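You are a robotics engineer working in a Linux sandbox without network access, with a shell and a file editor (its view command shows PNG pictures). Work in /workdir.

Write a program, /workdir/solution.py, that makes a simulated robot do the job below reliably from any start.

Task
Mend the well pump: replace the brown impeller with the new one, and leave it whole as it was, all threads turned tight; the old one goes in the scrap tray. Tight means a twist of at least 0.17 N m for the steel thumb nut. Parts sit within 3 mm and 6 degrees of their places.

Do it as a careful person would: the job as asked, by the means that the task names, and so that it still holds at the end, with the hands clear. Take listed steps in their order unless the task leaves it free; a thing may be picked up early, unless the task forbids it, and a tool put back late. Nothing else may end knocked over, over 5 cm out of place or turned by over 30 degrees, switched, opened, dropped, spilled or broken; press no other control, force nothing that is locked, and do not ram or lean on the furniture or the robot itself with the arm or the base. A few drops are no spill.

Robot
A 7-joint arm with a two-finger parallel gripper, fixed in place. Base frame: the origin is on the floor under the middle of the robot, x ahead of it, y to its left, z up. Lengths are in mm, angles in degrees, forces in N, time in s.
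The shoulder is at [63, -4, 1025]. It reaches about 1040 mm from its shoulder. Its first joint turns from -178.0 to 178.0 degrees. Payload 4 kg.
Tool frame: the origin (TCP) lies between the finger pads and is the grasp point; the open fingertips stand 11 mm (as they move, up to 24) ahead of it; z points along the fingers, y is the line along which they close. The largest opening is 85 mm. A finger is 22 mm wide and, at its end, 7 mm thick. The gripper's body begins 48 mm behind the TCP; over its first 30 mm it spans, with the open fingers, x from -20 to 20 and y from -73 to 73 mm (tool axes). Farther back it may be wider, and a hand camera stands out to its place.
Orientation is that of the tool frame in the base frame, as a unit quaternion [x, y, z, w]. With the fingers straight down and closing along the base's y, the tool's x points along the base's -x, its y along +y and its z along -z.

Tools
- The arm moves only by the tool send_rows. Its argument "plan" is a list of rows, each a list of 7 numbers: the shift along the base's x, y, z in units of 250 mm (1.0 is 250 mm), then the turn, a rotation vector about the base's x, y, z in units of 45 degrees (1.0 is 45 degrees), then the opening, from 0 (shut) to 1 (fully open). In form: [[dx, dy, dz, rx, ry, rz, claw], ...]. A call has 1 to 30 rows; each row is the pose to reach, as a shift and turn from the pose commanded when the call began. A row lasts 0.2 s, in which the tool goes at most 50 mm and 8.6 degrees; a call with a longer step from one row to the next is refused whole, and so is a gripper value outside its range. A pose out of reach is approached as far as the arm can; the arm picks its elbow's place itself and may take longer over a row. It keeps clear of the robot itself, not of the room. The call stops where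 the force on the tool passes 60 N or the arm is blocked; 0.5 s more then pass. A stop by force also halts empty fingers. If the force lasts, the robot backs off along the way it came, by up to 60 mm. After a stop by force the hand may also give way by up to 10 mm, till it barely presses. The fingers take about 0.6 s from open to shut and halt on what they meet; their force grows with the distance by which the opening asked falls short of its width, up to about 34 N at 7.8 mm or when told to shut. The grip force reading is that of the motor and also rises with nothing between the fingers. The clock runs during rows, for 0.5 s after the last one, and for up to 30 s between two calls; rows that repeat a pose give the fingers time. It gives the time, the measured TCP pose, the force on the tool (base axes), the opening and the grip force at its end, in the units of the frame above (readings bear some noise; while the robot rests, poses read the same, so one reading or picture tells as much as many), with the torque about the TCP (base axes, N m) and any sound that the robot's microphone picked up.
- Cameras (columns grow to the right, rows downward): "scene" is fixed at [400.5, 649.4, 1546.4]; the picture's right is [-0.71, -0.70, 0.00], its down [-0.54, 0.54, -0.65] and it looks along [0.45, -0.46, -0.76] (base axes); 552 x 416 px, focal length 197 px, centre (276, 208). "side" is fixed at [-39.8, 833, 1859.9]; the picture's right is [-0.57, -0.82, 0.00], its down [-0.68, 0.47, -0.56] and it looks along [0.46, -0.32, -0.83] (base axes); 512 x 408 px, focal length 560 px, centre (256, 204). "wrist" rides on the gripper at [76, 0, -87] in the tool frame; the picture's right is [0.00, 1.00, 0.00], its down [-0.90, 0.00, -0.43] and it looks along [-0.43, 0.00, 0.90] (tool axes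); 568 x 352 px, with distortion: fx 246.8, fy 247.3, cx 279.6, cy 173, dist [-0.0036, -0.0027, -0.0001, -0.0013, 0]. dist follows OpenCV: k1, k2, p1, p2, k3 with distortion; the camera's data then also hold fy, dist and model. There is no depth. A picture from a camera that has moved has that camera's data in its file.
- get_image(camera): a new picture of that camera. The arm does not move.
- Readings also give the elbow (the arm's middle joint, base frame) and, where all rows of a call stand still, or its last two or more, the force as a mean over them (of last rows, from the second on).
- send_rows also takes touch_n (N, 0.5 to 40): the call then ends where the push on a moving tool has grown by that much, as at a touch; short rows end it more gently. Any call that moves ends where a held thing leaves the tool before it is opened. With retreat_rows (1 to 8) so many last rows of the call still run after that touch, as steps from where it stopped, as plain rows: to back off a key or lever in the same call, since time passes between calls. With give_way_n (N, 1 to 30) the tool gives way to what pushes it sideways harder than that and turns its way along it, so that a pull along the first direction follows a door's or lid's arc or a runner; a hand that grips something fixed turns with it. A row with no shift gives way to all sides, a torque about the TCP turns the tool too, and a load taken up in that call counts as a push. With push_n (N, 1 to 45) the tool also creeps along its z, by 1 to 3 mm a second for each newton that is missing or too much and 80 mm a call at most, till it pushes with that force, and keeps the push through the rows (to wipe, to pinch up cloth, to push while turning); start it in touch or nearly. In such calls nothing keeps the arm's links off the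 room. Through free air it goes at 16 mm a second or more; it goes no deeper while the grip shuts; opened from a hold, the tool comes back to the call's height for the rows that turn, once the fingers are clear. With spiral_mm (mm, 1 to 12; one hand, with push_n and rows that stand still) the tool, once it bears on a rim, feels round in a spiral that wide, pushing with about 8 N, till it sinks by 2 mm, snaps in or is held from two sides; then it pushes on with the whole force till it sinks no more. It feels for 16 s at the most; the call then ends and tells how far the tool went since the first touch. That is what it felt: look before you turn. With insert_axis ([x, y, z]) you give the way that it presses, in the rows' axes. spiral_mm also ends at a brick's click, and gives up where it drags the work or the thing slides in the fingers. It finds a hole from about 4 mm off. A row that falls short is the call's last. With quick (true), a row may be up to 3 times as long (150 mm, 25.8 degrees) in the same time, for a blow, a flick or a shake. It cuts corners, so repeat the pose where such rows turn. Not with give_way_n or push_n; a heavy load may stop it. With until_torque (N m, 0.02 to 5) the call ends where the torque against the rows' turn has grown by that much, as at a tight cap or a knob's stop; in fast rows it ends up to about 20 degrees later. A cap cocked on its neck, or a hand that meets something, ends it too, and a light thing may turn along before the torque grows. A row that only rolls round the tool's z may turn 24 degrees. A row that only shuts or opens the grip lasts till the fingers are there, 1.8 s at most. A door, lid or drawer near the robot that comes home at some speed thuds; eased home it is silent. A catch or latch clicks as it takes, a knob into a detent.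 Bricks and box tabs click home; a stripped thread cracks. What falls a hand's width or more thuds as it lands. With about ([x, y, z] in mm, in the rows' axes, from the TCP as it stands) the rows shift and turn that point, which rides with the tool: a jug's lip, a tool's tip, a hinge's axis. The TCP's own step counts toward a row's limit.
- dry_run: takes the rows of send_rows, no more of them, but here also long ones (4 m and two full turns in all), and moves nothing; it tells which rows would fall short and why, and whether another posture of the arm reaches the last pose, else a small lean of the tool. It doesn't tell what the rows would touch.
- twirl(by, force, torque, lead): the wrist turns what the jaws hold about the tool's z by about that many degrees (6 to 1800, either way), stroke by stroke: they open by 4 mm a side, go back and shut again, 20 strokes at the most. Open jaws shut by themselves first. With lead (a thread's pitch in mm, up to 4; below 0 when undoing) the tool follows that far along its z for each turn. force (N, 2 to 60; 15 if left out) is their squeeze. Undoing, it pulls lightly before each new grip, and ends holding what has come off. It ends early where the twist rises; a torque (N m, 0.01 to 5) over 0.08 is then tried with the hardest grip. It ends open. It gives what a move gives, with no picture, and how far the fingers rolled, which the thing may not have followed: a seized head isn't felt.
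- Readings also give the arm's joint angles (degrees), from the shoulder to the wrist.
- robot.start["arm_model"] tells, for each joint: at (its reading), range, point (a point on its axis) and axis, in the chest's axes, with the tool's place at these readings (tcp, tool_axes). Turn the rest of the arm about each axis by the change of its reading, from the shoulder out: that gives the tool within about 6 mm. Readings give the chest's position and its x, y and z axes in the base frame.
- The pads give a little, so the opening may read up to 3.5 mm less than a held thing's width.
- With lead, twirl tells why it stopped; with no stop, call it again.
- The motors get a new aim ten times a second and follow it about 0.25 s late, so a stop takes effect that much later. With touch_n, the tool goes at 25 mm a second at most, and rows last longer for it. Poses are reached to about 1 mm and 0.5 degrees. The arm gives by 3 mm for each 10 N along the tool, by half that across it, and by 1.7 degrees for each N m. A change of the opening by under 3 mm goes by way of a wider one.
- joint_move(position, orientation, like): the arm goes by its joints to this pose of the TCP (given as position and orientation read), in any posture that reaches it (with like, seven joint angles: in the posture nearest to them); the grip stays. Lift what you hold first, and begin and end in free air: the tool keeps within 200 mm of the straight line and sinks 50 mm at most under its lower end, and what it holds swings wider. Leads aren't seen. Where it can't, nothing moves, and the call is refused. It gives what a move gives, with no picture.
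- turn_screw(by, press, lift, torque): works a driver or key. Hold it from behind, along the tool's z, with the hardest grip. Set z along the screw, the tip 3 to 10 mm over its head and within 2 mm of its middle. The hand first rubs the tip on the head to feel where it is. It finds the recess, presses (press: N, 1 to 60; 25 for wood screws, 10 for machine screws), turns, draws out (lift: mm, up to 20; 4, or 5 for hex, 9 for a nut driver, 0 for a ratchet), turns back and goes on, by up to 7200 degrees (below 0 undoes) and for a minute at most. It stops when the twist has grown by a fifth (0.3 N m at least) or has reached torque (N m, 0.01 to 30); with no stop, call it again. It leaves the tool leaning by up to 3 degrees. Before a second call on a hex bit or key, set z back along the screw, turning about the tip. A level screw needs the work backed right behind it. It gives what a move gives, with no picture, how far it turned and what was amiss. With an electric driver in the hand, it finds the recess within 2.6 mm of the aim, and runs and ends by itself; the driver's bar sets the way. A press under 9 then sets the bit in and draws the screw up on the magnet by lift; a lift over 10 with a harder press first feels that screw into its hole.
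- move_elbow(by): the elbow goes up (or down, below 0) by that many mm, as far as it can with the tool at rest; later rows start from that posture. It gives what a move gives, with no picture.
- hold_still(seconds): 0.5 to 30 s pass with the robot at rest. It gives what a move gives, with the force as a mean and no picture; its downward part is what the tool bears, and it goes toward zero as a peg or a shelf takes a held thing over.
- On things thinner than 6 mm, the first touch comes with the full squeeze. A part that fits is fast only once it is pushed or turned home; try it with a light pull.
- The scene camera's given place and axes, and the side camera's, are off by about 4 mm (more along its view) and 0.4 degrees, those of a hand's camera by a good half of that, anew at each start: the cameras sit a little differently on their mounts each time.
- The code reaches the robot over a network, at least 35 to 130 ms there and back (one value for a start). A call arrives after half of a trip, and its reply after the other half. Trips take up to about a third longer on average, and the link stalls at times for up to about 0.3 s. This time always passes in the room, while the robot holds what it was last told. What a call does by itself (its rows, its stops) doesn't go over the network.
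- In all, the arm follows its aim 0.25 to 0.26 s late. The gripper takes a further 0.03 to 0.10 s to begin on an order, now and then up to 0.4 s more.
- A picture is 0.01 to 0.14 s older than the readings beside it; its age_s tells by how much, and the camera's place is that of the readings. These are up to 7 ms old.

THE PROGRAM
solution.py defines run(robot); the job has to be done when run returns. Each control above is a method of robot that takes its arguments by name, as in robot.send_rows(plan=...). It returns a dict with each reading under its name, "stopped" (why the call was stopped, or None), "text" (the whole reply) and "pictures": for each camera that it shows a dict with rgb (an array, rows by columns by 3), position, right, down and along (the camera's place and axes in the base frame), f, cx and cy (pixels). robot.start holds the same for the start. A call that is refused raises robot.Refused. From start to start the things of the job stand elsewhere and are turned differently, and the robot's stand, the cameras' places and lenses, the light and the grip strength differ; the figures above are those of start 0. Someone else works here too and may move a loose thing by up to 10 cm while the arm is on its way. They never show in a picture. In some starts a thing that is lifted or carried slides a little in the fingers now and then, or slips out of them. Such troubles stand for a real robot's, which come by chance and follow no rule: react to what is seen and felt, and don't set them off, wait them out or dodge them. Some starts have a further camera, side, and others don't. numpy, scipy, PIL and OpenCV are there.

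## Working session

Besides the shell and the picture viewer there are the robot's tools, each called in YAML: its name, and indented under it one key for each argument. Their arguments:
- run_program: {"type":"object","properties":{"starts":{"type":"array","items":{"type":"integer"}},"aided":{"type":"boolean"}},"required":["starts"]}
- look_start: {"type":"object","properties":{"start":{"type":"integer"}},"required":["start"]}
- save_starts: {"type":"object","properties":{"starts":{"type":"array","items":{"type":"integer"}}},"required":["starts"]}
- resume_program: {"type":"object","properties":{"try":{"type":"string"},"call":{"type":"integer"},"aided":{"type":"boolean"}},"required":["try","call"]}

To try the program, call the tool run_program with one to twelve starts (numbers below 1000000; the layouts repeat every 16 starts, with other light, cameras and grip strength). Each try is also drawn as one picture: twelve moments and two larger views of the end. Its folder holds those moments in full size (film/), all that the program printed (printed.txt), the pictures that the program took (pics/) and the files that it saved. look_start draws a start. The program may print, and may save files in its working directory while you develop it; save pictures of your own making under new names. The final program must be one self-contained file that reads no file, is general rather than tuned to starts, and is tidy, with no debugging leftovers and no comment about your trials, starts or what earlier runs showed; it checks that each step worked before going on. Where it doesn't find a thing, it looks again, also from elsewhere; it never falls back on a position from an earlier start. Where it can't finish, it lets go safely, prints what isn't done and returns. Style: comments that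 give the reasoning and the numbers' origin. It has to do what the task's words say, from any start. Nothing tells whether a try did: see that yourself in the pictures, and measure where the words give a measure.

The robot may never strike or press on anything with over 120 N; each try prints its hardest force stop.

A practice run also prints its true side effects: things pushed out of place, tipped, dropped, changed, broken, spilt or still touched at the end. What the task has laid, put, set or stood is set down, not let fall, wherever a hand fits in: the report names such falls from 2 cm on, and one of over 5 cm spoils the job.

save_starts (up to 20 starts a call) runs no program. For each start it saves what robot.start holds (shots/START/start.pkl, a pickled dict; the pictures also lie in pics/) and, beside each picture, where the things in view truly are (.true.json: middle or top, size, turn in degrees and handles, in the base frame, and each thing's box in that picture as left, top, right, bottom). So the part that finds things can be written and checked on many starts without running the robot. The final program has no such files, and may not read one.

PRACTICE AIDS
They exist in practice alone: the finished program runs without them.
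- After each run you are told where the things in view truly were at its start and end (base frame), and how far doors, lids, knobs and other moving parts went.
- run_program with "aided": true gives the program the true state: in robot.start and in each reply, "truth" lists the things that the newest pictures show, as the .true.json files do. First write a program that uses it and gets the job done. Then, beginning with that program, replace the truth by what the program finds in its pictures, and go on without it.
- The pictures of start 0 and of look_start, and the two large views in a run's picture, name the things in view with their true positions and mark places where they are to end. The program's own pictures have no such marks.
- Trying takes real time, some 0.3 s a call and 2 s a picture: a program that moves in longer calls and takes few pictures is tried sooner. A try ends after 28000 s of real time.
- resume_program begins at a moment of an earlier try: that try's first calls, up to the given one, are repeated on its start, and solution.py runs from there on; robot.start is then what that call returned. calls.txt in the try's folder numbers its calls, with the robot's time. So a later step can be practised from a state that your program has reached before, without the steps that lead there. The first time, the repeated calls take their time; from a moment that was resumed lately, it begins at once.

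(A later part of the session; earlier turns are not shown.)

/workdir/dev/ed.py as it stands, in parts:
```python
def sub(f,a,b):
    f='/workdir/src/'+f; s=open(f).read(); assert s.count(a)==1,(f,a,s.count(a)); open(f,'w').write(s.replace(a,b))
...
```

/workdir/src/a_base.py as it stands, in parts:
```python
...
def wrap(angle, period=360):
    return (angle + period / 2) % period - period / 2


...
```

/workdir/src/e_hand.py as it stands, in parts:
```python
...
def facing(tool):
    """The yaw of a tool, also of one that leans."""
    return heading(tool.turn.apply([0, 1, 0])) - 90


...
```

```bash
cd /workdir && cat build.sh && cat src/h_job.py
```

```text
#!/bin/sh
# build.sh [final | drop | tumble]
cd /workdir
if [ "$1" = final ]; then cat src/[a-y]_*.py > solution.py; else cat src/[a-z]_*.py > solution.py; echo "_MODE = '$1'; _P = ${2:-0.6}" >> solution.py; fi
python -c "import ast;ast.parse(open('solution.py').read())" && wc -l solution.py
# ---------------------------------------------------------------- the job

class Job:
    STROKE = 2 * Hand.TWIST
    PITCH = 1.0   # of the M6 rods
    THREAD = 6.0  # how far a nut rises before it is off its thread
    SHORT = 0.25  # the gap under a nut that is run down but not yet tightened
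    # N m. A reading has a noise of 0.025, so FIRM is well over the 0.17 asked for. At about 0.4
    # the pads slip on the nut, so they can't strip its thread.
    FIRM, TIGHT = 0.24, 0.32
    # An impeller's hub reads 14 mm between the pads in line with the flats of its bore, and 15 to 16
    # otherwise. Pads that are off the flats keep twisting it, which can jam it on the shaft.
    FLATS = 14.6

    def __init__(self, robot):
        self.robot, self.hand = robot, Hand(robot)
        self.bench = None
        self.left = ['find the parts', 'scrap the brown impeller', 'fit the new impeller', 'close the pump',
                     'tighten the nuts', 'check the scrap tray']

    def run(self):
        self.survey()
        self.left.pop(0)
        *off, old = self.strip()
        self.left.pop(0)
        self.new.seat, self.new.yaw = old.seat, old.yaw
        self.carry(self.new, self.refit)
        self.left.pop(0)
        for part in reversed(off):
            self.carry(part, self.screw_on if part.shape is NUT else self.refit)
        self.left.pop(0)
        self.tighten_all()
        self.left.pop(0)
        self.travel(self.over(old.pose.place), 85)
        if not self.in_tray(old):
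            self.carry(old, self.scrap)
        self.left.pop(0)

    def carry(self, part, deliver):
        """Bring the part where it belongs. If it is lost on the way, get it back."""
        hand = self.hand
        for _ in range(10):
            try:
                self.fetch(part)
                if deliver(part):
                    return
            except Lost:
                print(f'The {part.name} is neither in the fingers nor in its place; looking for it.')
                hand.load = None
                self.seek(part, hand.pose.place)
        raise Failed(f'the {part.name} could not be put in its place')

    # ------------------------------------------------------------ finding things

    def find_pump(self):
        """Roughly where the pump stands, and the two views that bear it out."""
        hand = self.hand
        height = hand.pose.place[2]
        views = [View(picture) for picture in self.robot.start['pictures'].values()]
        ahead = hand.bearing(hand.pose.place)
        for aside in (None, 0, 35, -35, 70, -70):
            if aside is not None:  # look again from elsewhere, feeling for walls on the way
                place = hand.shoulder + 450 * level(hand.bearing(hand.aim.place))
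                hand.move(Pose([*place[:2], height], hand.aim.turn), step=5, touch_n=6)
                hand.swing(ahead + aside, touch_n=6)
                views = [hand.look(), View(self.robot.get_image(camera='scene')['pictures']['scene'])]
            score, pump = spot_pump(views, Grid(hand.shoulder, 900, 10), range(500, 941, 20), range(0, 180, 15))
            if score < 0.1:
                continue
            hand.swing(hand.bearing(pump.place))
            hand.straighten()
            # From two sides, with the pump in the middle of the picture and the hand over the leaflet.
            views = []
            for twist in sorted((-120, 120), key=lambda t: abs(t - hand.twist(hand.aim))):
                yaw = hand.bearing(pump.place) + 180 + twist
                place = pump.place - 85 * level(yaw)
                place[2] = max(place[2] + 330, height - 130)
                hand.fly(hand.within_reach(hand_down(place, yaw)), 85)
                views.append(hand.look())
            score, pump = spot_pump(views, Grid(pump.place, 220, 4), pump.place[2] + np.arange(-72, 73, 6),
                                    pump.yaw + np.arange(-16, 17, 4))
            if score > 0.3:
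                return pump, views
        raise Failed('the pump is not to be seen')

    def survey(self):
        hand = self.hand
        pump, views = self.find_pump()
        # Close views from all round: what the camera's error does to one, it undoes in the opposite one.
        for twists in ((135, 45, -45, -135), (100, 0, -100)):
            for twist in np.array(twists) * np.sign(hand.twist(hand.aim)):
                yaw = hand.bearing(pump.place) + 180 + twist
                tool = hand.within_reach(hand_down(pump.place + 35 * level(yaw) + 210 * UP, yaw))
                if hand.aim.place[2] > tool.place[2] + 40:
                    hand.fly(tool.shifted(30 * UP))
                    if not hand.move(tool, step=5, touch_n=6):
                        raise Failed('something stands higher than the pump should')
                hand.fly(tool)
                views.append(hand.look())
                hand.mind_elbow()
            hand.mount, found, miss = calibrate(views, pump)
            if miss < 1:
                break
        else:
            raise Failed('the pump does not look as it should')
        pump = self.touch_height(found)
        for view in views:
            view.remount(hand.mount)

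        self.bench = bench = Bench(pump, hand)
        self.nuts = [Part('nut', NUT, pump * Pose([u, 0, NUT_SEAT])) for u in (-ROD_SPAN, ROD_SPAN)]
        self.head = Part('head', HEAD, pump * Pose(HEAD_SEAT * UP), 'brass')
        self.sleeve = Part('sleeve', SLEEVE, pump * Pose(SLEEVE_SEAT * UP))
        self.stages = [(Part('diffuser', DIFFUSER, pump * Pose((DIFFUSER_SEAT + STAGE * k) * UP), 'black'),
                        Part('impeller', IMPELLER, pump * Pose((IMPELLER_SEAT + STAGE * k) * UP), 'white'))
                       for k in reversed(range(STAGES))]
        self.new = Part('new impeller', IMPELLER, colour='white')
        bench.things += [*self.nuts, self.head, self.sleeve, *sum(self.stages, ()), self.new]
        for view in views:
            bench.take_stock(view)
        if bench.tray.pose is None:
            self.seek_tray(pump.place)
        score, pose = best(bench.find(self.new, view, pump.place, 300) for view in views)
        if score > SURE:
            bench.enter(self.new, pose)
        else:
            self.seek(self.new, pump.place)

    def touch_height(self, pump):
        """Pictures from straight above can't tell the table's height from the camera's. The shut
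        fingertips on a nut's top can; the pump's pose and the camera's mount are put right by it."""
        hand = self.hand
        top = min((pump([u, 0, NUT_SEAT + NUT.height]) for u in (-ROD_SPAN, ROD_SPAN)),
                  key=lambda place: length(place - hand.shoulder))
        error = self.touch(top)
        if error is None:
            raise Failed('no nut is felt where one is seen')
        hand.mount[:3] += error * hand.look().camera.turn.inv().apply(UP)
        return pump.shifted(error * UP)

    def touch(self, top):
        """Feel with the shut fingertips how much higher than this place a nut's top is; None if it is not there."""
        hand = self.hand
        touching = hand.twisted(top + fingertip(0) * UP, hand.twist(hand.aim))
        hand.fly(touching.shifted(42 * UP))
        hand.fingers(0)
        hand.fly(touching.shifted(13 * UP), step=15)
        error = None if hand.rise(-26, step=2, touch_n=4) else hand.pose.place[2] - touching.place[2]
        hand.rise(42)
        return error

    def look(self, part=None):
        """A picture in which to see this part. The map is brought up to date from it."""
        view = self.hand.look()
        self.bench.take_stock(view)
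        view.cover(self.bench.skins(part))
        return view

    def vantages(self, place):
        """Views of the table from high up: first round this place, then all round the pump."""
        hand, bench = self.hand, self.bench
        side = level(hand.bearing(bench.pump.place) + 90)
        now = float(np.clip(hand.twist(hand.aim), -120, 120))
        for target, twist in [(place, now), (place, now - math.copysign(120, now)),
                              (bench.pump.place + 230 * side, -90), (bench.pump.place - 230 * side, 90),
                              (bench.pump.place, 0), (bench.pump.place + 100 * side, 120),
                              (bench.pump.place - 100 * side, -120)]:
            yaw = hand.bearing(target) + 180 + twist
            over = bench.drawn_in(np.array([*target[:2], bench.z + 320]) - 40 * level(yaw))
            self.travel(hand.within_reach(hand.twisted(over, twist)), None if hand.load else 85)
            yield self.look()

    def seek_tray(self, place):
        if not any(self.bench.track_tray(view) for view in self.vantages(place)):
            raise Failed('the scrap tray is not to be seen')

    def close_views(self, part, place):
        """Views of a place from three sides. Where there is room, the hand comes down warily to
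        just over the part's size: from higher up, a nut is only 15 pixels wide."""
        hand, bench, views = self.hand, self.bench, []
        size = math.hypot(2 * part.shape.radius, part.shape.height)
        for twist in np.array([120, 0, -120]) * math.copysign(1, hand.twist(hand.aim)):
            yaw = hand.bearing(place) + 180 + twist
            self.travel(self.over(place - 30 * level(yaw), yaw), 85)
            heights = np.arange(bench.z + size + HOVER, hand.aim.place[2], 30)
            lows = [hand_down([*hand.aim.place[:2], z], yaw) for z in heights]
            room = Room(bench, part)
            low = next((tool for tool in lows if room.crowding(tool, 85) < 60), None)
            if low:
                hand.move(low, step=5, touch_n=6)
            views.append(self.look(part))
        return views

    def sightings(self, part, place):
        """(match, pose) for each place where a part that was last known about here may have got to."""
        bench, tried = self.bench, []
        at_pump = length((place - bench.pump.place)[:2]) < 110
        if at_pump and part.seat:
            yield bench.perched(part, self.close_views(part, bench.pump.place))
        for _ in self.vantages(place):
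            yield 0.0, None
            for spot in bench.lump_places(place)[:5]:
                # A lump seems to shift, or goes, when it is seen from another side.
                if any(length(spot - old) < 25 for old in tried) or bench.lump_at(spot) is None:
                    continue
                views = self.close_views(part, spot)
                tried += [spot, bench.lump_at(spot, spot)]
                yield bench.lying(part, views, bench.grounds(tried[-1]), Part.RESTS[part.shape])
        if part.seat and not at_pump:
            yield bench.perched(part, self.close_views(part, bench.pump.place))

    def seek(self, part, place):
        part.pose, part.held, found = None, None, []
        for sighting in self.sightings(part, place):
            found.append(sighting)
            # The longer nothing better turns up, the less is asked of the best so far.
            if best(found)[0] > max(SURE + 0.04 - 0.02 * len(found), LIKELY + 0.05):
                break
        score, pose = best(found)
        if score < LIKELY:
            raise Failed(f'the {part.name} is not to be seen')
        self.bench.enter(part, pose)

    def confirm(self, part):
        """Look whether the part still lies where it did; if not, find it."""
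        before = part.pose
        score, pose = self.bench.check(part, self.look(part))
        if score < LIKELY - 0.05:
            self.seek(part, before.place)
            return False
        part.pose = pose
        return length(pose.place - before.place) < 6

    def in_tray(self, part):
        self.confirm(part)
        inside = self.bench.tray.pose.inverse()(part.pose(part.shape.middle))
        return (np.abs(inside) < [TRAY_SIZE[0] / 2, TRAY_SIZE[1] / 2, TRAY.height]).all()

    def check_hold(self, part):
        view = self.look(part)
        part.held = self.bench.in_hand(part, view)
        return view

    # ------------------------------------------------------------ carrying things

    def clear_height(self, goal):
        """The TCP's height at which the hand and its load pass over everything on the way to the goal."""
        hand, bench, hang = self.hand, self.bench, 0.0
        for tool in (hand.aim, hand_down(goal.place, 0), goal):
            tool = Pose(np.zeros(3), tool.turn)
            hang = max(hang, -lowest(tool, 0))
            if hand.load:  # it may slide down by some 8 mm
                hang = max(hang, 8 - (tool * hand.load.held)(hand.load.shape.rims)[:, 2].min())
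        way = np.zeros(bench.top.shape, bool)
        way[bench.grid.cells(np.linspace(hand.aim.place, goal.place, 100))] = True
        off, unknown = bench.grid.away(way), np.minimum(bench.unknown(), 270)  # the leaflet's height
        # The camera reaches out by 110 mm, at 70 mm over the TCP.
        return bench.z + 12 + max(max(bench.stands(hand.load).max(), unknown[off < 55].max()) + hang,
                                  unknown[off < 120].max() - 70)

    def over(self, place, yaw=None):
        """The hand at that height over this place, or, if that is too far off, pointing at it."""
        hand = self.hand
        if yaw is None:
            yaw = hand.bearing(place) + 180 + np.clip(hand.twist(hand.aim), -140, 140)
        place = self.bench.drawn_in(place)
        tool = hand.within_reach(hand_down([*place[:2], self.clear_height(hand_down(place, yaw))], yaw))
        wrist = tool([0, 0, -Hand.WRIST])
        return tool.turned(Rotation.align_vectors([place - wrist], [-UP])[0], wrist)

    def travel(self, goal, opening=None):
        """Up, across, and down to the goal. The hand doesn't cross while it leans, nor turn near a wall."""
        hand, height = self.hand, self.clear_height(goal)
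        turns = abs(hand.twist(goal) - hand.twist(hand.aim)) > 15
        if hand.aim.place[2] < height - 3 and not hand.rise(height - hand.aim.place[2], step=15):
            if hand.now['stopped']:
                raise Failed('the hand is held down')
        for tool in (hand.aim, goal):
            place = self.bench.drawn_in(np.array([*tool.place[:2], max(height, tool.place[2])]))
            if lean(tool) > 15 or (turns and length((place - tool.place)[:2]) > 5):
                hand.fly(hand.within_reach(hand_down(place, facing(tool))), opening)
        low = goal.place[2] < height - 3
        hand.fly(hand.within_reach(goal.shifted((height - goal.place[2]) * UP)) if low else goal, opening)
        hand.mind_elbow()
        if low:
            if lean(goal) > 15 and not hand.move(goal, step=5, touch_n=8) and hand.now['stopped']:
< truncated lines 293-315 >
...d.move(goal * Pose(-HOVER * UP), step=12)
        return False

    def let_go(self, part, pose):
        hand = self.hand
        hand.fingers(part.gripped + GAPE)
        part.pose = pose
        hand.move(hand.aim * Pose(-HOVER * UP), step=12)

    def set_down(self, part, goal, slack):
        """Lower the held part till it bears, and let go; not if it bears more than slack too high,
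        or not at all. A part that is let go aslant may tip or roll, and is found anew."""
        hand = self.hand
        self.travel(goal.shifted(25 * UP))
        bears = not hand.move(goal.shifted(-(slack + 7) * UP), step=3, touch_n=4)
        if not bears or hand.pose.place[2] > goal.place[2] + slack:
            return False
        pose = hand.pose * part.held
        self.let_go(part, upright([*pose.place[:2], goal(part.held.place)[2]], pose.yaw))
        if pose.tilt > 12:
            self.seek(part, pose.place)
        return True

    def park(self, part):
        bench = self.bench
        for slack in (5, 15, 15, 15):
            keep_clear = [thing.pose.place for thing in (self.new, bench.tray) if thing.pose]
            goal = Room(bench, part).parking(keep_clear)
            self.travel(self.over(goal.place, facing(goal)))
            self.check_hold(part)
            goal = Room(bench, part).parking(keep_clear)
            if self.set_down(part, goal, slack):
                return True
            bench.lumps[bench.grid.off(goal(part.held.place)) < 25] = True
        raise Failed(f'the {part.name} could not be set down')

    def push(self, part, start, shift):
        """Push the part gently with the shut fingertips, and find it again."""
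        hand = self.hand
        self.travel(start.shifted(HOVER * UP), 0)
        if hand.creep(start, (10, 0)):
            hand.move(start.shifted(shift), step=5, touch_n=8)
        hand.rise(HOVER)
        self.seek(part, part.pose.place + shift)

    def fetch(self, part):
        """Pick the part up in the plain grip, wherever it lies by now. If it is on its side or hard
        to get at, it is first taken by any grip and stood in the open, as often as that needs."""
        bench = self.bench
        for attempt in range(15):
            if part.pose is part.seat:
                return self.take(part)
            # Look from the height of the pump, and again from close by: someone may have moved it.
            goal = Room(bench, part).plain_grip()
            self.travel(self.over(part.pose(part.shape.middle), goal and facing(goal)), 85)
            if not self.confirm(part):
                continue
            room = Room(bench, part)
            plain = room.plain_grip()
            goal, width = (plain, part.width) if plain else room.any_grip() or (None, 0)
            if goal is None:
                self.push(part, *room.stroke())
                continue
            grip = part.pose.inverse() * goal
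            self.travel(goal * Pose(-HOVER * UP), width + GAPE)
            if not self.confirm(part):
                continue
            pose = part.pose
            if self.grip(part, pose, pose * grip, width):
                if plain and part.shape is NUT and length(pose.place - part.seat.place) < self.THREAD + 2:
                    self.unscrew(part, self.THREAD)
                if part.colour == 'brown' and (plain or attempt > 3):  # scrap may lie any way up
                    return
                if not plain:
                    self.park(part)
                elif part.shape is IMPELLER and self.hand.opening > self.FLATS and attempt < 8:
                    self.check_hold(part)  # which shows the way round it is
                    self.let_go(part, self.hand.pose * part.held)
                else:
                    return
            else:
                self.seek(part, pose.place)
        raise Failed(f'the {part.name} could not be picked up')

    # ------------------------------------------------------------ taking the pump apart

    def strip(self):
        """Take parts off, down to the brown impeller, which goes in the tray. Gives them in order."""
        off = []
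        for part in (*self.nuts, self.head, self.sleeve, *sum(self.stages, ())):
            try:
                self.carry(part, lambda part: self.scrap(part) if part.colour == 'brown' else self.park(part))
            except Failed:  # what has slipped into a corner of the tray may stay there
                if not (part.colour == 'brown' and part.pose and self.in_tray(part)):
                    raise
            off.append(part)
            if part.colour == 'brown':
                return off
        raise Failed('there is no brown impeller in the pump')

    def take(self, part):
        """Take a part from its seat. The head is gripped by two flats of its boss; the parts under
        it 30 degrees off the line of the rods, so that neither rod hides them from the camera."""
        hand, bench, shape = self.hand, self.bench, part.shape
        if shape is NUT:
            part.yaw = hand.bearing(part.seat.place) + 180 - Hand.TWIST
        else:
            yaws = bench.pump.yaw + np.array((90, -90) if shape is HEAD else (30, -30, 150, -150))
            part.yaw = min(yaws, key=lambda yaw: abs(hand.twist(hand_down(bench.pump.place, yaw))))
        for _ in range(3):
            self.travel(hand_down(part.seat.place + (part.hold + HOVER) * UP, part.yaw), part.width + GAPE)
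            view = self.look(part)
            pose = fit([view], shape, part.seat, [1, 1, 0, 0, 0, 1.0 * (shape is HEAD)])
            if shape is IMPELLER:
                part.colour = 'brown'
                if not bench.looks_like(part, view, pose):
                    part.colour = 'white'
            if self.grip(part, pose, hand_down(pose.place + part.hold * UP, part.yaw), part.width):
                if shape is NUT:
                    part.seat = Pose((part.seat.place + pose.place) / 2, part.seat.turn)
                    self.unscrew(part, 0.0)
                return
        raise Failed(f'the {part.name} could not be gripped')

    def regrip(self, nut, twist, raised):
        """Open, turn back to this twist, and shut again; raised is how far the nut is off its seat."""
        hand = self.hand
        goal = hand.twisted(nut.seat.place + (nut.hold + raised) * UP, twist)
        hand.fingers(nut.width + 8)
        hand.settle()
        turn = twist - hand.twist(hand.aim)
        count = math.ceil(abs(turn) / 12) or 1
        hand.send([((goal.place - hand.aim.place) * t, -hand.aim.axis * turn * t)
                   for t in np.arange(1, count + 1) / count])
        hand.fingers(0)
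        if abs(hand.opening - nut.width) > 3:
            raise Lost
        self.hold(nut, nut.seat.shifted(raised * UP))
        nut.pose = nut.seat

    def pulls_free(self):
        """Pull lightly: 6 mm of the arm's give is about 15 N. If the nut holds, go back."""
        hand = self.hand
        before = hand.pose.place[2]
        hand.rise(6, step=3, rest=1)
        if hand.pose.place[2] > before + 4:
            return True
        hand.rise(-6)
        return False

    def unscrew(self, nut, raised):
        rise = self.PITCH * self.STROKE / 360
        for _ in range(15):
            if raised > self.THREAD - 0.5 and self.pulls_free():
                nut.pose = None
                return
            self.regrip(nut, -Hand.TWIST, raised)
            self.hand.roll(self.STROKE, rise)
            raised = min(raised + rise, self.THREAD)
        raise Failed('a nut does not come off')

    def scrap(self, old):
        bench = self.bench
        for slack in (5, 15, 15, 15):
            self.travel(self.over(bench.tray.pose.place).shifted(30 * UP))
            if not bench.track_tray(self.check_hold(old)):
                self.seek_tray(bench.tray.pose.place)
            shifts = lattice(12, 24, 12, 0)
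            places = bench.tray.pose(shifts + TRAY_FLOOR * UP)
            goal = Room(bench, old).putting(places, np.linalg.norm(shifts, axis=1), leans=range(0, 36, 4))
            if goal and self.set_down(old, goal, slack):
                return self.in_tray(old)
        raise Failed('the brown impeller could not be laid in the tray')

    # ------------------------------------------------------------ putting the pump together

    def tool_for(self, part, place, yaw):
        """The tool's pose, at about this yaw, in which the held part stands upright at the place."""
        turn = hand_down(place, yaw).turn
        turn = Rotation.align_vectors([UP], [(turn * part.held.turn).apply(UP)])[0] * turn
        return Pose(place - turn.apply(part.held.place), turn)

    def lower_onto(self, part, yaw, meets, home):
        """Lower the held part over its seat. meets is the height of its underside at which it
        first comes on something, and home that at which it is down. Tells whether it got there."""
        hand = self.hand
        place = np.array([*part.seat.place[:2], self.bench.z + home])
        entry = max(meets, SHAFT_TOP) - home

        def short():
            return hand.pose.place[2] - goal.place[2]

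        # Each try looks anew how the part is held. The six-sided bore has 8 degrees of play.
        for turn in (0, 12, -12):
            self.travel(self.tool_for(part, place + (entry + 22) * UP, yaw))
            self.check_hold(part)
            if lean(part.held) > 12:
                break
            if part.shape is IMPELLER:
                yaw = facing(hand.pose) + wrap(part.seat.yaw + turn - (hand.pose * part.held).yaw, 60)
            elif part.shape is HEAD:
                yaw = facing(hand.pose) + wrap(part.seat.yaw - (hand.pose * part.held).yaw, 180)
            goal = self.tool_for(part, place, yaw)
            hand.creep(goal, [entry + 13, *(meets - home + np.array([9, 5, 2]))])
            hand.move(goal.shifted(-6 * UP), step=3, touch_n=10)
            if short() > 2.5:
                hand.send([(np.zeros(3), np.zeros(3))] * 2, push_n=10, spiral_mm=4)
            if short() > 2.5:
                hand.rise(-short() - 6, step=3, touch_n=10)
            # What is well on the shaft and sticks is held askew by the fingers; let go, it slides home.
            if short() < 2.5 or (part.shape is IMPELLER and short() < meets - home - 8):
                return True
        self.park(part)  # to grip it afresh
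        return False

    def refit(self, part):
        home = part.seat.place[2] - self.bench.z
        meets = {HEAD: ROD_TOP - 13, SLEEVE: SHAFT_TOP - 9, DIFFUSER: home + STAGE, IMPELLER: SHAFT_TOP}[part.shape]
        if not self.lower_onto(part, part.yaw, meets, home):
            return False
        self.let_go(part, part.seat)
        if self.bench.check(part, self.look(part), 2)[0] < LIKELY - 0.1:
            raise Lost
        return True

    def screw_on(self, nut):
        """Start the nut and run it down till it is just short of the head. If one were tightened
        while the other ear is free, it would lever the head up out of the sleeve."""
        hand, gap = self.hand, self.THREAD
        if not self.lower_onto(nut, hand.bearing(nut.seat.place) + 180 + Hand.TWIST, ROD_TOP, NUT_SEAT + gap):
            return False
        for _ in range(5):
            self.regrip(nut, Hand.TWIST, gap)
            if gap > self.THREAD - self.PITCH:
                hand.rise(-2)  # about 5 N, so that the thread takes
            # The first run stays well short, since only a touch tells where the nut has got to.
            angle = 360 * (gap - (1.5 if gap > 3 else self.SHORT)) / self.PITCH
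            while angle > 0:
                stroke = min(angle, self.STROKE)
                hand.roll(-stroke, -self.PITCH * stroke / 360)
                angle, gap = angle - stroke, gap - self.PITCH * stroke / 360
                if angle > 0:
                    self.regrip(nut, Hand.TWIST, gap)
            self.let_go(nut, nut.seat)
            gap = self.touch(nut.seat([0, 0, NUT.height]))
            if gap is None:
                raise Lost
            if gap < 2 * self.SHORT:
                return True
            self.come_down_on(nut, gap)
        raise Failed('a nut does not run down its thread')

    def come_down_on(self, nut, raised):
        """Put the open fingers round a nut that is on its thread, with a whole stroke ahead."""
        goal = self.hand.twisted(nut.seat.place + (nut.hold + raised) * UP, Hand.TWIST)
        self.travel(goal.shifted(HOVER * UP), nut.width + 8)
        if not self.hand.creep(goal, (20, 3)):
            raise Failed('the fingers do not get round a nut')

    def tighten(self, nut):
        """Turn in small steps till the nut is tight, or has been firm for 60 degrees, over which the
        twist would grow by 0.9 N m if the pads held. Gives how far it turned before it was firm,
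        and the most twist that it bore."""
        hand, firm, twist = self.hand, None, 0.0
        self.come_down_on(nut, self.SHORT)
        self.regrip(nut, Hand.TWIST, self.SHORT)
        for angle in range(5, 900, 5):
            if hand.twist(hand.aim) < 5 - Hand.TWIST:
                self.regrip(nut, Hand.TWIST, self.SHORT)
            hand.roll(-5, step=2.5)
            twist = max(twist, hand.now['ft_torque'][2])
            if firm is None and twist > self.FIRM:
                firm = angle
            if twist > self.TIGHT or (firm and angle >= firm + 60):
                self.let_go(nut, nut.seat)
                return firm, twist
        raise Failed('a nut does not get tight')

    def tighten_all(self):
        """Each nut in turn, till both are found still tight: 35 degrees are the give of the pads and the arm."""
        done = []
        for nut in self.nuts * 5:
            done.append(self.tighten(nut))
            angles, twists = zip(*done[-2:])
            if len(done) > 2 and max(angles) <= 35:
                print('The nuts bear a twist of {:.2f} and {:.2f} N m.'.format(*twists))
                return
        raise Failed('the nuts do not stay tight')

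    def withdraw(self):
        """Leave nothing in the hand, and the hand clear."""
        hand, part = self.hand, self.hand.load
        if self.bench is None:
            return
        if part and part.pose is None:
            try:
                self.park(part)
            except (Failed, Lost):
                if hand.load and hand.opening > 6:  # lay it on whatever is below
                    hand.move(Pose([*hand.aim.place[:2], self.bench.z], hand.aim.turn), step=5, touch_n=4)
        hand.fingers(max(hand.asked, hand.opening + 8))
        hand.rise(max(self.clear_height(hand.aim) + 40 - hand.aim.place[2], 1), step=25)


def run(robot):
    job = Job(robot)
    for step in (job.run, job.withdraw):
        try:
            step()
        except (Failed, Lost, robot.Refused) as trouble:
            print(f'Stopped: {str(trouble) or "a part is not where it should be"}.')
    print('Not done: ' + ', '.join(job.left) + '.' if job.left else 'The pump is mended.')
```

```bash
cd /workdir && sed -n 288,320p src/h_job.py && cat dev/ed.py && cat dev/ends.py && ls runs | tail -3 && ls runs/040* | head -20
```

```text
            hand.fly(goal, opening, step=25)

    def hold(self, part, pose):
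        """The fingers have shut on the part at this pose, which squares it up and centres it."""
        hand = self.hand
        held = hand.pose.inverse() * pose
        square = Rotation.align_vectors([held.axis * [1, 0, 1]], [held.axis])[0]
        held = held.turned(square, fingertip(hand.opening) * UP)
        part.held, part.gripped, hand.load = held.shifted([0, -held.place[1], 0]), hand.opening, part

    def grip(self, part, pose, goal, width):
        """Go in along the fingers and shut them on the part. Tells whether they have it."""
        hand = self.hand
        hand.fingers(width + GAPE)
        if hand.creep(goal, (10, 4, 0), -goal.axis) or length(hand.pose.place - goal.place) < 2.5:
            hand.fingers(0)
            if abs(hand.opening - width + 1) < 4:
                self.hold(part, pose)
                part.pose, part.laid_out = None, False
                return True
            hand.fingers(width + GAPE)
        hand.move(goal * Pose(-HOVER * UP), step=12)
        return False

    def let_go(self, part, pose):
        hand = self.hand
        hand.fingers(part.gripped + GAPE)
        part.pose = pose
        hand.move(hand.aim * Pose(-HOVER * UP), step=12)

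    def set_down(self, part, goal, slack):
        """Lower the held part till it bears, and let go; not if it bears more than slack too high,
        or not at all. A part that is let go aslant may tip or roll, and is found anew."""
def sub(f,a,b):
    f='/workdir/src/'+f; s=open(f).read(); assert s.count(a)==1,(f,a,s.count(a)); open(f,'w').write(s.replace(a,b))
def cut(f,a,b,new):
    f='/workdir/src/'+f; s=open(f).read(); assert s.count(a)==1,(f,a,s.count(a)); i=s.index(a); j=s.index(b,i); open(f,'w').write(s[:i]+new+s[j:])
import sys,glob
from PIL import Image, ImageDraw
ds=sorted(glob.glob(f'/workdir/runs/{sys.argv[1]}_start*'))
W,H=400,300
out=Image.new('RGB',(4*W,((len(ds)+3)//4)*H))
for k,d in enumerate(ds):
    im=Image.open(sorted(glob.glob(d+'/pics/*wrist*.png'),key=lambda f:int(f.split('/')[-1].split('_')[0]))[-1]).convert('RGB'); im=im.resize((W,int(im.height*W/im.width)))
    out.paste(im,(k%4*W,k//4*H+20)); ImageDraw.Draw(out).text((k%4*W+4,k//4*H+4),d.split('/')[-1],fill='yellow')
out.save('/tmp/m.png')
040_start7009
040_start7010
040_start7011
runs/040_start7000:
calls.txt
film
film.png
pics
printed.txt
solution.py

runs/040_start7001:
calls.txt
film
film.png
pics
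printed.txt
solution.py

runs/040_start7002:
calls.txt
film
film.png
```

```bash
cd /workdir && cat > /tmp/e.py <<'EOF'
exec(open('/workdir/dev/ed.py').read())
sub('h_job.py','''    # An impeller's hub reads 14 mm between the pads in line with the flats of its bore, and 15 to 16
    # otherwise. Pads that are off the flats keep twisting it, which can jam it on the shaft.
    FLATS = 14.6
''','''    # An impeller's hub reads about 14 mm between the pads in line with the flats of its bore, and up to
    # 16 otherwise. Pads that are off the flats keep twisting it, which can jam it on the shaft.
    FLATS = 14.4
''')
sub('h_job.py','''        # Each try looks anew how the part is held. The six-sided bore has 8 degrees of play.
        for turn in (0, 12, -12):
''','''        for turn in (0, 12, -12):  # each try looks anew how the part is held
''')
sub('h_job.py','''                yaw = facing(hand.pose) + wrap(part.seat.yaw + turn - (hand.pose * part.held).yaw, 60)
''','''                # The six-sided bore has 8 degrees of play, so the shaft won't set it true. Pads on its flats
                # tell the way round it is to 2 degrees; a picture only to 10, hence the turns to either side.
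                own = facing(hand.pose) + 90 if part.gripped <= self.FLATS else (hand.pose * part.held).yaw - turn
                yaw = facing(hand.pose) + wrap(part.seat.yaw - own, 60)
''')
EOF
python /tmp/e.py && awk 'length>120' src/[a-h]_*.py; ./build.sh final; grep -n "def facing" -A6 src/*.py; grep -n "IMPELLER *=" -B3 -A8 src/b_shapes.py
```

```text
1954 solution.py
src/e_hand.py:8:def facing(tool):
src/e_hand.py-9-    """The yaw of a tool, also of one that leans."""
src/e_hand.py-10-    return heading(tool.turn.apply([0, 1, 0])) - 90
src/e_hand.py-11-
src/e_hand.py-12-
src/e_hand.py-13-def lean(tool):
src/e_hand.py-14-    return 180 - tool.tilt
115-             *(Prism(4, 13, 21, u, cut='through') for u in (-ROD_SPAN, ROD_SPAN)))
116-SLEEVE = Shape(Prism(26.6, 0, 77.8), Prism(24.3, 0, 77.8, cut='through'))
117-DIFFUSER = Shape(Prism(22.7, 0, 17.8), Prism(8.6, 0, 17.8, cut='through'), Prism(21, 0, 14.8, cut='bottom'))
118:IMPELLER = Shape(Prism(19, 0, 8), Prism(8, 8, 18), Prism(hexagon(8.6), 0, 18, cut='through'))
119-HUB = Shape(Prism(8, 0, 10), Prism(hexagon(8.6), 0, 10, cut='through'))
120-
121-
122-def fingertip(opening):
123-    """How far the fingertips stand ahead of the TCP; they swing on 57 mm links."""
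124-    return float(np.interp(opening, [0, 24, 38, 54, 70, 85], [24, 24, 22.6, 20, 16, 10.6]))
125-
126-
```

run_program:
  starts: [7008,7010,8000,8001,8002,8003,8004,8005,8006,8007,8008,8009]

```text
start 7008: the program ran to its end; ended at 1060 s after 583 calls; force stops 0; side effects: none; picture: runs/041_start7008/film.png
truly, at the start (base frame, mm): impeller middle [438.0, 350.0, 729.0], turned -15.0 degrees; steel sleeve middle [548.0, 463.0, 803.0], turned -45.0 degrees; brass pump head middle [548.0, 463.0, 859.0], turned -45.0 degrees; steel thumb nut middle [511.0, 500.0, 860.0], turned -45.0 degrees; steel thumb nut middle [585.0, 426.0, 860.0], turned -45.0 degrees; scrap tray top [427.0, 569.0, 724.0], turned -20.0 degrees
truly, at the end (base frame, mm): impeller middle [548.0, 463.0, 822.0], turned -44.0 degrees; steel sleeve middle [548.0, 463.0, 803.0], turned -45.0 degrees; brass pump head middle [548.0, 464.0, 859.0], turned -45.0 degrees; steel thumb nut middle [511.0, 500.0, 860.0], turned 7.0 degrees; steel thumb nut middle [585.0, 426.0, 860.0], turned 117.0 degrees; brown impeller middle [429.0, 568.0, 733.0], turned 12.0 degrees; scrap tray top [427.0, 569.0, 724.0], turned -20.0 degrees; scrap tray middle [427.0, 569.0, 734.0], turned -20.0 degrees; pump leaflet middle [809.0, 608.0, 853.0], turned -60.0 degrees
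The nut is neither in the fingers nor in its place; looking for it.
The nuts bear a twist of 0.36 and 0.40 N m.
The pump is mended.

start 7010: the program ran to its end; ended at 960 s after 548 calls; force stops 0; side effects: none; picture: runs/041_start7010/film.png
truly, at the start (base frame, mm): impeller middle [306.0, 384.0, 729.0], turned -161.0 degrees; steel sleeve middle [407.0, 392.0, 803.0], turned -45.0 degrees; brass pump head middle [407.0, 392.0, 859.0], turned -45.0 degrees; steel thumb nut middle [370.0, 429.0, 860.0], turned -45.0 degrees; steel thumb nut middle [443.0, 356.0, 860.0], turned -45.0 degrees; scrap tray top [256.0, 563.0, 724.0], turned 114.0 degrees
truly, at the end (base frame, mm): impeller middle [407.0, 393.0, 822.0], turned 135.0 degrees; steel sleeve middle [407.0, 392.0, 803.0], turned -45.0 degrees; brass pump head middle [408.0, 392.0, 859.0], turned -45.0 degrees; steel thumb nut middle [370.0, 429.0, 860.0], turned 4.0 degrees; steel thumb nut middle [443.0, 356.0, 860.0], turned 123.0 degrees; brown impeller middle [255.0, 562.0, 733.0], turned 25.0 degrees; scrap tray top [256.0, 563.0, 724.0], turned 114.0 degrees; scrap tray middle [256.0, 563.0, 734.0], turned 114.0 degrees; pump leaflet middle [601.0, 607.0, 853.0], turned -49.0 degrees
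The nuts bear a twist of 0.36 and 0.35 N m.
The pump is mended.

start 8000: the program ran to its end; ended at 1007 s after 570 calls; force stops 0; side effects: none; picture: runs/041_start8000/film.png
truly, at the start (base frame, mm): impeller middle [438.0, 350.0, 729.0], turned -15.0 degrees; steel sleeve middle [548.0, 463.0, 803.0], turned -45.0 degrees; brass pump head middle [548.0, 463.0, 859.0], turned -45.0 degrees; steel thumb nut middle [511.0, 500.0, 860.0], turned -45.0 degrees; steel thumb nut middle [585.0, 426.0, 860.0], turned -45.0 degrees; scrap tray top [427.0, 569.0, 724.0], turned -20.0 degrees
truly, at the end (base frame, mm): impeller middle [548.0, 463.0, 822.0], turned -45.0 degrees; steel sleeve middle [548.0, 464.0, 803.0], turned -45.0 degrees; brass pump head middle [548.0, 463.0, 859.0], turned -45.0 degrees; steel thumb nut middle [511.0, 500.0, 860.0], turned 33.0 degrees; steel thumb nut middle [585.0, 426.0, 860.0], turned 98.0 degrees; brown impeller middle [427.0, 570.0, 733.0], turned 12.0 degrees; scrap tray top [427.0, 569.0, 724.0], turned -20.0 degrees; scrap tray middle [427.0, 569.0, 734.0], turned -20.0 degrees; pump leaflet middle [809.0, 608.0, 853.0], turned -60.0 degrees
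The nuts bear a twist of 0.37 and 0.37 N m.
The pump is mended.

start 8001: the program ran to its end; ended at 1032 s after 570 calls; force stops 0; side effects: none; picture: runs/041_start8001/film.png
truly, at the start (base frame, mm): impeller middle [471.0, 368.0, 729.0], turned 76.0 degrees; steel sleeve middle [513.0, 499.0, 803.0], turned -45.0 degrees; brass pump head middle [513.0, 499.0, 859.0], turned -45.0 degrees; steel thumb nut middle [476.0, 535.0, 860.0], turned -45.0 degrees; steel thumb nut middle [549.0, 462.0, 860.0], turned -45.0 degrees; scrap tray top [297.0, 550.0, 724.0], turned 112.0 degrees
truly, at the end (base frame, mm): impeller middle [512.0, 499.0, 822.0], turned 15.0 degrees; steel sleeve middle [513.0, 499.0, 803.0], turned -44.0 degrees; brass pump head middle [512.0, 498.0, 859.0], turned -45.0 degrees; steel thumb nut middle [476.0, 535.0, 860.0], turned 17.0 degrees; steel thumb nut middle [549.0, 462.0, 860.0], turned 94.0 degrees; brown impeller middle [301.0, 550.0, 733.0], turned 21.0 degrees; scrap tray top [297.0, 550.0, 724.0], turned 112.0 degrees; scrap tray middle [297.0, 550.0, 734.0], turned 112.0 degrees; pump leaflet middle [598.0, 655.0, 853.0], turned -40.0 degrees
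The nuts bear a twist of 0.45 and 0.34 N m.
The pump is mended.

start 8002: the program ran to its end; ended at 994 s after 565 calls; force stops 0; side effects: none; picture: runs/041_start8002/film.png
truly, at the start (base frame, mm): impeller middle [306.0, 384.0, 729.0], turned -161.0 degrees; steel sleeve middle [407.0, 392.0, 803.0], turned -45.0 degrees; brass pump head middle [407.0, 392.0, 859.0], turned -45.0 degrees; steel thumb nut middle [370.0, 429.0, 860.0], turned -45.0 degrees; steel thumb nut middle [443.0, 356.0, 860.0], turned -45.0 degrees; scrap tray top [255.0, 563.0, 724.0], turned 114.0 degrees; scrap tray middle [255.0, 563.0, 734.0], turned 114.0 degrees
truly, at the end (base frame, mm): impeller middle [407.0, 393.0, 822.0], turned 135.0 degrees; steel sleeve middle [406.0, 393.0, 803.0], turned -45.0 degrees; brass pump head middle [407.0, 393.0, 859.0], turned -45.0 degrees; steel thumb nut middle [370.0, 429.0, 860.0], turned -113.0 degrees; steel thumb nut middle [443.0, 356.0, 860.0], turned -73.0 degrees; brown impeller middle [257.0, 562.0, 733.0], turned 26.0 degrees; scrap tray top [255.0, 563.0, 724.0], turned 114.0 degrees; scrap tray middle [255.0, 563.0, 734.0], turned 114.0 degrees; pump leaflet middle [601.0, 608.0, 853.0], turned -49.0 degrees
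The nuts bear a twist of 0.40 and 0.33 N m.
The pump is mended.

start 8003: the program ran to its end; ended at 1126 s after 609 calls; force stops 0; side effects: none; picture: runs/041_start8003/film.png
truly, at the start (base frame, mm): impeller middle [464.0, 454.0, 729.0], turned -151.0 degrees; steel sleeve middle [371.0, 428.0, 803.0], turned -45.0 degrees; brass pump head middle [371.0, 428.0, 859.0], turned -45.0 degrees; steel thumb nut middle [334.0, 465.0, 860.0], turned -45.0 degrees; steel thumb nut middle [408.0, 391.0, 860.0], turned -45.0 degrees; scrap tray top [227.0, 559.0, 724.0], turned 56.0 degrees; scrap tray middle [227.0, 559.0, 734.0], turned 56.0 degrees
truly, at the end (base frame, mm): impeller middle [371.0, 428.0, 822.0], turned 13.0 degrees; steel sleeve middle [372.0, 428.0, 803.0], turned -46.0 degrees; brass pump head middle [372.0, 427.0, 859.0], turned -46.0 degrees; steel thumb nut middle [334.0, 465.0, 860.0], turned -161.0 degrees; steel thumb nut middle [408.0, 391.0, 860.0], turned -63.0 degrees; brown impeller middle [228.0, 559.0, 733.0], turned -31.0 degrees; scrap tray top [227.0, 559.0, 724.0], turned 56.0 degrees; scrap tray middle [227.0, 559.0, 734.0], turned 56.0 degrees; pump leaflet middle [461.0, 711.0, 853.0], turned -57.0 degrees
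The nuts bear a twist of 0.35 and 0.35 N m.
The pump is mended.

start 8004: the program ran to its end; ended at 1002 s after 548 calls; force stops 0; side effects: none; picture: runs/041_start8004/film.png
truly, at the start (base frame, mm): impeller middle [169.0, 481.0, 729.0], turned -48.0 degrees; steel sleeve middle [442.0, 428.0, 803.0], turned -45.0 degrees; brass pump head middle [442.0, 428.0, 859.0], turned -45.0 degrees; steel thumb nut middle [405.0, 465.0, 860.0], turned -45.0 degrees; steel thumb nut middle [479.0, 391.0, 860.0], turned -45.0 degrees; scrap tray top [316.0, 546.0, 724.0], turned -89.0 degrees; scrap tray middle [316.0, 546.0, 734.0], turned -89.0 degrees
truly, at the end (base frame, mm): impeller middle [442.0, 428.0, 822.0], turned -164.0 degrees; steel sleeve middle [442.0, 428.0, 803.0], turned -45.0 degrees; brass pump head middle [442.0, 427.0, 859.0], turned -45.0 degrees; steel thumb nut middle [405.0, 465.0, 860.0], turned -117.0 degrees; steel thumb nut middle [479.0, 391.0, 860.0], turned -24.0 degrees; brown impeller middle [316.0, 545.0, 733.0], turned -10.0 degrees; scrap tray top [316.0, 546.0, 724.0], turned -89.0 degrees; scrap tray middle [316.0, 546.0, 734.0], turned -89.0 degrees; pump leaflet middle [574.0, 688.0, 853.0], turned -28.0 degrees
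The nuts bear a twist of 0.34 and 0.38 N m.
The pump is mended.

start 8005: the program ran to its end; ended at 909 s after 480 calls; force stops 0; side effects: none; picture: runs/041_start8005/film.png
truly, at the start (base frame, mm): impeller middle [373.0, 468.0, 729.0], turned 169.0 degrees; steel sleeve middle [477.0, 534.0, 803.0], turned -45.0 degrees; brass pump head middle [477.0, 534.0, 859.0], turned -45.0 degrees; steel thumb nut middle [441.0, 571.0, 860.0], turned -45.0 degrees; steel thumb nut middle [514.0, 497.0, 860.0], turned -45.0 degrees; scrap tray top [334.0, 678.0, 724.0], turned 38.0 degrees
truly, at the end (base frame, mm): impeller middle [477.0, 534.0, 822.0], turned -164.0 degrees; steel sleeve middle [477.0, 534.0, 803.0], turned -45.0 degrees; brass pump head middle [478.0, 534.0, 859.0], turned -45.0 degrees; steel thumb nut middle [441.0, 571.0, 860.0], turned 95.0 degrees; steel thumb nut middle [514.0, 497.0, 860.0], turned -19.0 degrees; brown impeller middle [334.0, 677.0, 733.0], turned -37.0 degrees; scrap tray top [334.0, 678.0, 724.0], turned 38.0 degrees; scrap tray middle [334.0, 678.0, 734.0], turned 38.0 degrees; pump leaflet middle [659.0, 749.0, 853.0], turned -64.0 degrees
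The nuts bear a twist of 0.35 and 0.33 N m.
The pump is mended.

start 8006: the program ran to its end; ended at 972 s after 546 calls; force stops 0; side effects: none; picture: runs/041_start8006/film.png
truly, at the start (base frame, mm): impeller middle [295.0, 495.0, 729.0], turned -125.0 degrees; steel sleeve middle [477.0, 534.0, 803.0], turned -45.0 degrees; brass pump head middle [477.0, 534.0, 859.0], turned -45.0 degrees; steel thumb nut middle [441.0, 571.0, 860.0], turned -45.0 degrees; steel thumb nut middle [514.0, 497.0, 860.0], turned -45.0 degrees; scrap tray top [345.0, 668.0, 724.0], turned 75.0 degrees
truly, at the end (base frame, mm): impeller middle [477.0, 534.0, 822.0], turned 135.0 degrees; steel sleeve middle [477.0, 534.0, 803.0], turned -45.0 degrees; brass pump head middle [478.0, 534.0, 859.0], turned -45.0 degrees; steel thumb nut middle [441.0, 571.0, 860.0], turned -160.0 degrees; steel thumb nut middle [514.0, 497.0, 860.0], turned -53.0 degrees; brown impeller middle [344.0, 666.0, 733.0], turned -8.0 degrees; scrap tray top [345.0, 668.0, 724.0], turned 75.0 degrees; scrap tray middle [345.0, 668.0, 734.0], turned 75.0 degrees; pump leaflet middle [591.0, 815.0, 853.0], turned -64.0 degrees
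The nuts bear a twist of 0.33 and 0.34 N m.
The pump is mended.

start 8007: the program ran to its end; ended at 980 s after 520 calls; force stops 0; side effects: none; picture: runs/041_start8007/film.png
truly, at the start (base frame, mm): impeller middle [630.0, -322.0, 729.0], turned -147.0 degrees; steel sleeve middle [463.0, -406.0, 803.0], turned -135.0 degrees; brass pump head middle [463.0, -406.0, 859.0], turned -135.0 degrees; steel thumb nut middle [500.0, -370.0, 860.0], turned -135.0 degrees; steel thumb nut middle [427.0, -443.0, 860.0], turned -135.0 degrees; scrap tray top [564.0, -149.0, 724.0], turned -110.0 degrees
truly, at the end (base frame, mm): impeller middle [463.0, -406.0, 822.0], turned 166.0 degrees; steel sleeve middle [464.0, -406.0, 803.0], turned -135.0 degrees; brass pump head middle [463.0, -406.0, 859.0], turned -135.0 degrees; steel thumb nut middle [500.0, -370.0, 860.0], turned 163.0 degrees; steel thumb nut middle [427.0, -443.0, 860.0], turned 91.0 degrees; brown impeller middle [563.0, -150.0, 733.0], turned -62.0 degrees; scrap tray top [564.0, -149.0, 724.0], turned -110.0 degrees; scrap tray middle [564.0, -149.0, 734.0], turned -110.0 degrees
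The nuts bear a twist of 0.39 and 0.40 N m.
The pump is mended.

start 8008: the program ran to its end; ended at 388 s after 164 calls; force stops 0; side effects: none; picture: runs/041_start8008/film.png
truly, at the start (base frame, mm): impeller middle [399.0, 433.0, 729.0], turned 165.0 degrees; steel sleeve middle [477.0, 463.0, 803.0], turned -45.0 degrees; brass pump head middle [477.0, 463.0, 859.0], turned -45.0 degrees; steel thumb nut middle [441.0, 500.0, 860.0], turned -45.0 degrees; steel thumb nut middle [514.0, 426.0, 860.0], turned -45.0 degrees; scrap tray top [319.0, 555.0, 724.0], turned 56.0 degrees; scrap tray middle [319.0, 555.0, 734.0], turned 56.0 degrees
truly, at the end (base frame, mm): impeller middle [399.0, 433.0, 729.0], turned 165.0 degrees; steel sleeve middle [477.0, 463.0, 803.0], turned -45.0 degrees; brass pump head middle [477.0, 463.0, 859.0], turned -45.0 degrees; steel thumb nut middle [447.0, 482.0, 860.0], turned -169.0 degrees; steel thumb nut middle [562.0, 344.0, 727.0], turned -178.0 degrees; scrap tray top [319.0, 555.0, 724.0], turned 56.0 degrees; pump leaflet middle [714.0, 670.0, 853.0], turned -57.0 degrees; scrap tray middle [319.0, 555.0, 734.0], turned 56.0 degrees
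The nut is neither in the fingers nor in its place; looking for it.
Stopped: the nut is not to be seen.
Not done: scrap the brown impeller, fit the new impeller, close the pump, tighten the nuts, check the scrap tray.

start 8009: the program ran to its end; ended at 992 s after 562 calls; force stops 0; side effects: none; picture: runs/041_start8009/film.png
truly, at the start (base frame, mm): impeller middle [365.0, 473.0, 729.0], turned -96.0 degrees; steel sleeve middle [477.0, 534.0, 803.0], turned -45.0 degrees; brass pump head middle [477.0, 534.0, 859.0], turned -45.0 degrees; steel thumb nut middle [441.0, 571.0, 860.0], turned -45.0 degrees; steel thumb nut middle [514.0, 497.0, 860.0], turned -45.0 degrees; scrap tray top [273.0, 642.0, 724.0], turned -173.0 degrees
truly, at the end (base frame, mm): impeller middle [477.0, 534.0, 822.0], turned -105.0 degrees; steel sleeve middle [477.0, 533.0, 803.0], turned -45.0 degrees; brass pump head middle [477.0, 533.0, 859.0], turned -45.0 degrees; steel thumb nut middle [441.0, 571.0, 860.0], turned 121.0 degrees; steel thumb nut middle [514.0, 497.0, 860.0], turned -60.0 degrees; brown impeller middle [272.0, 640.0, 733.0], turned -33.0 degrees; scrap tray top [273.0, 642.0, 724.0], turned -173.0 degrees; scrap tray middle [273.0, 642.0, 734.0], turned -173.0 degrees
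The nuts bear a twist of 0.33 and 0.35 N m.
The pump is mended.
```

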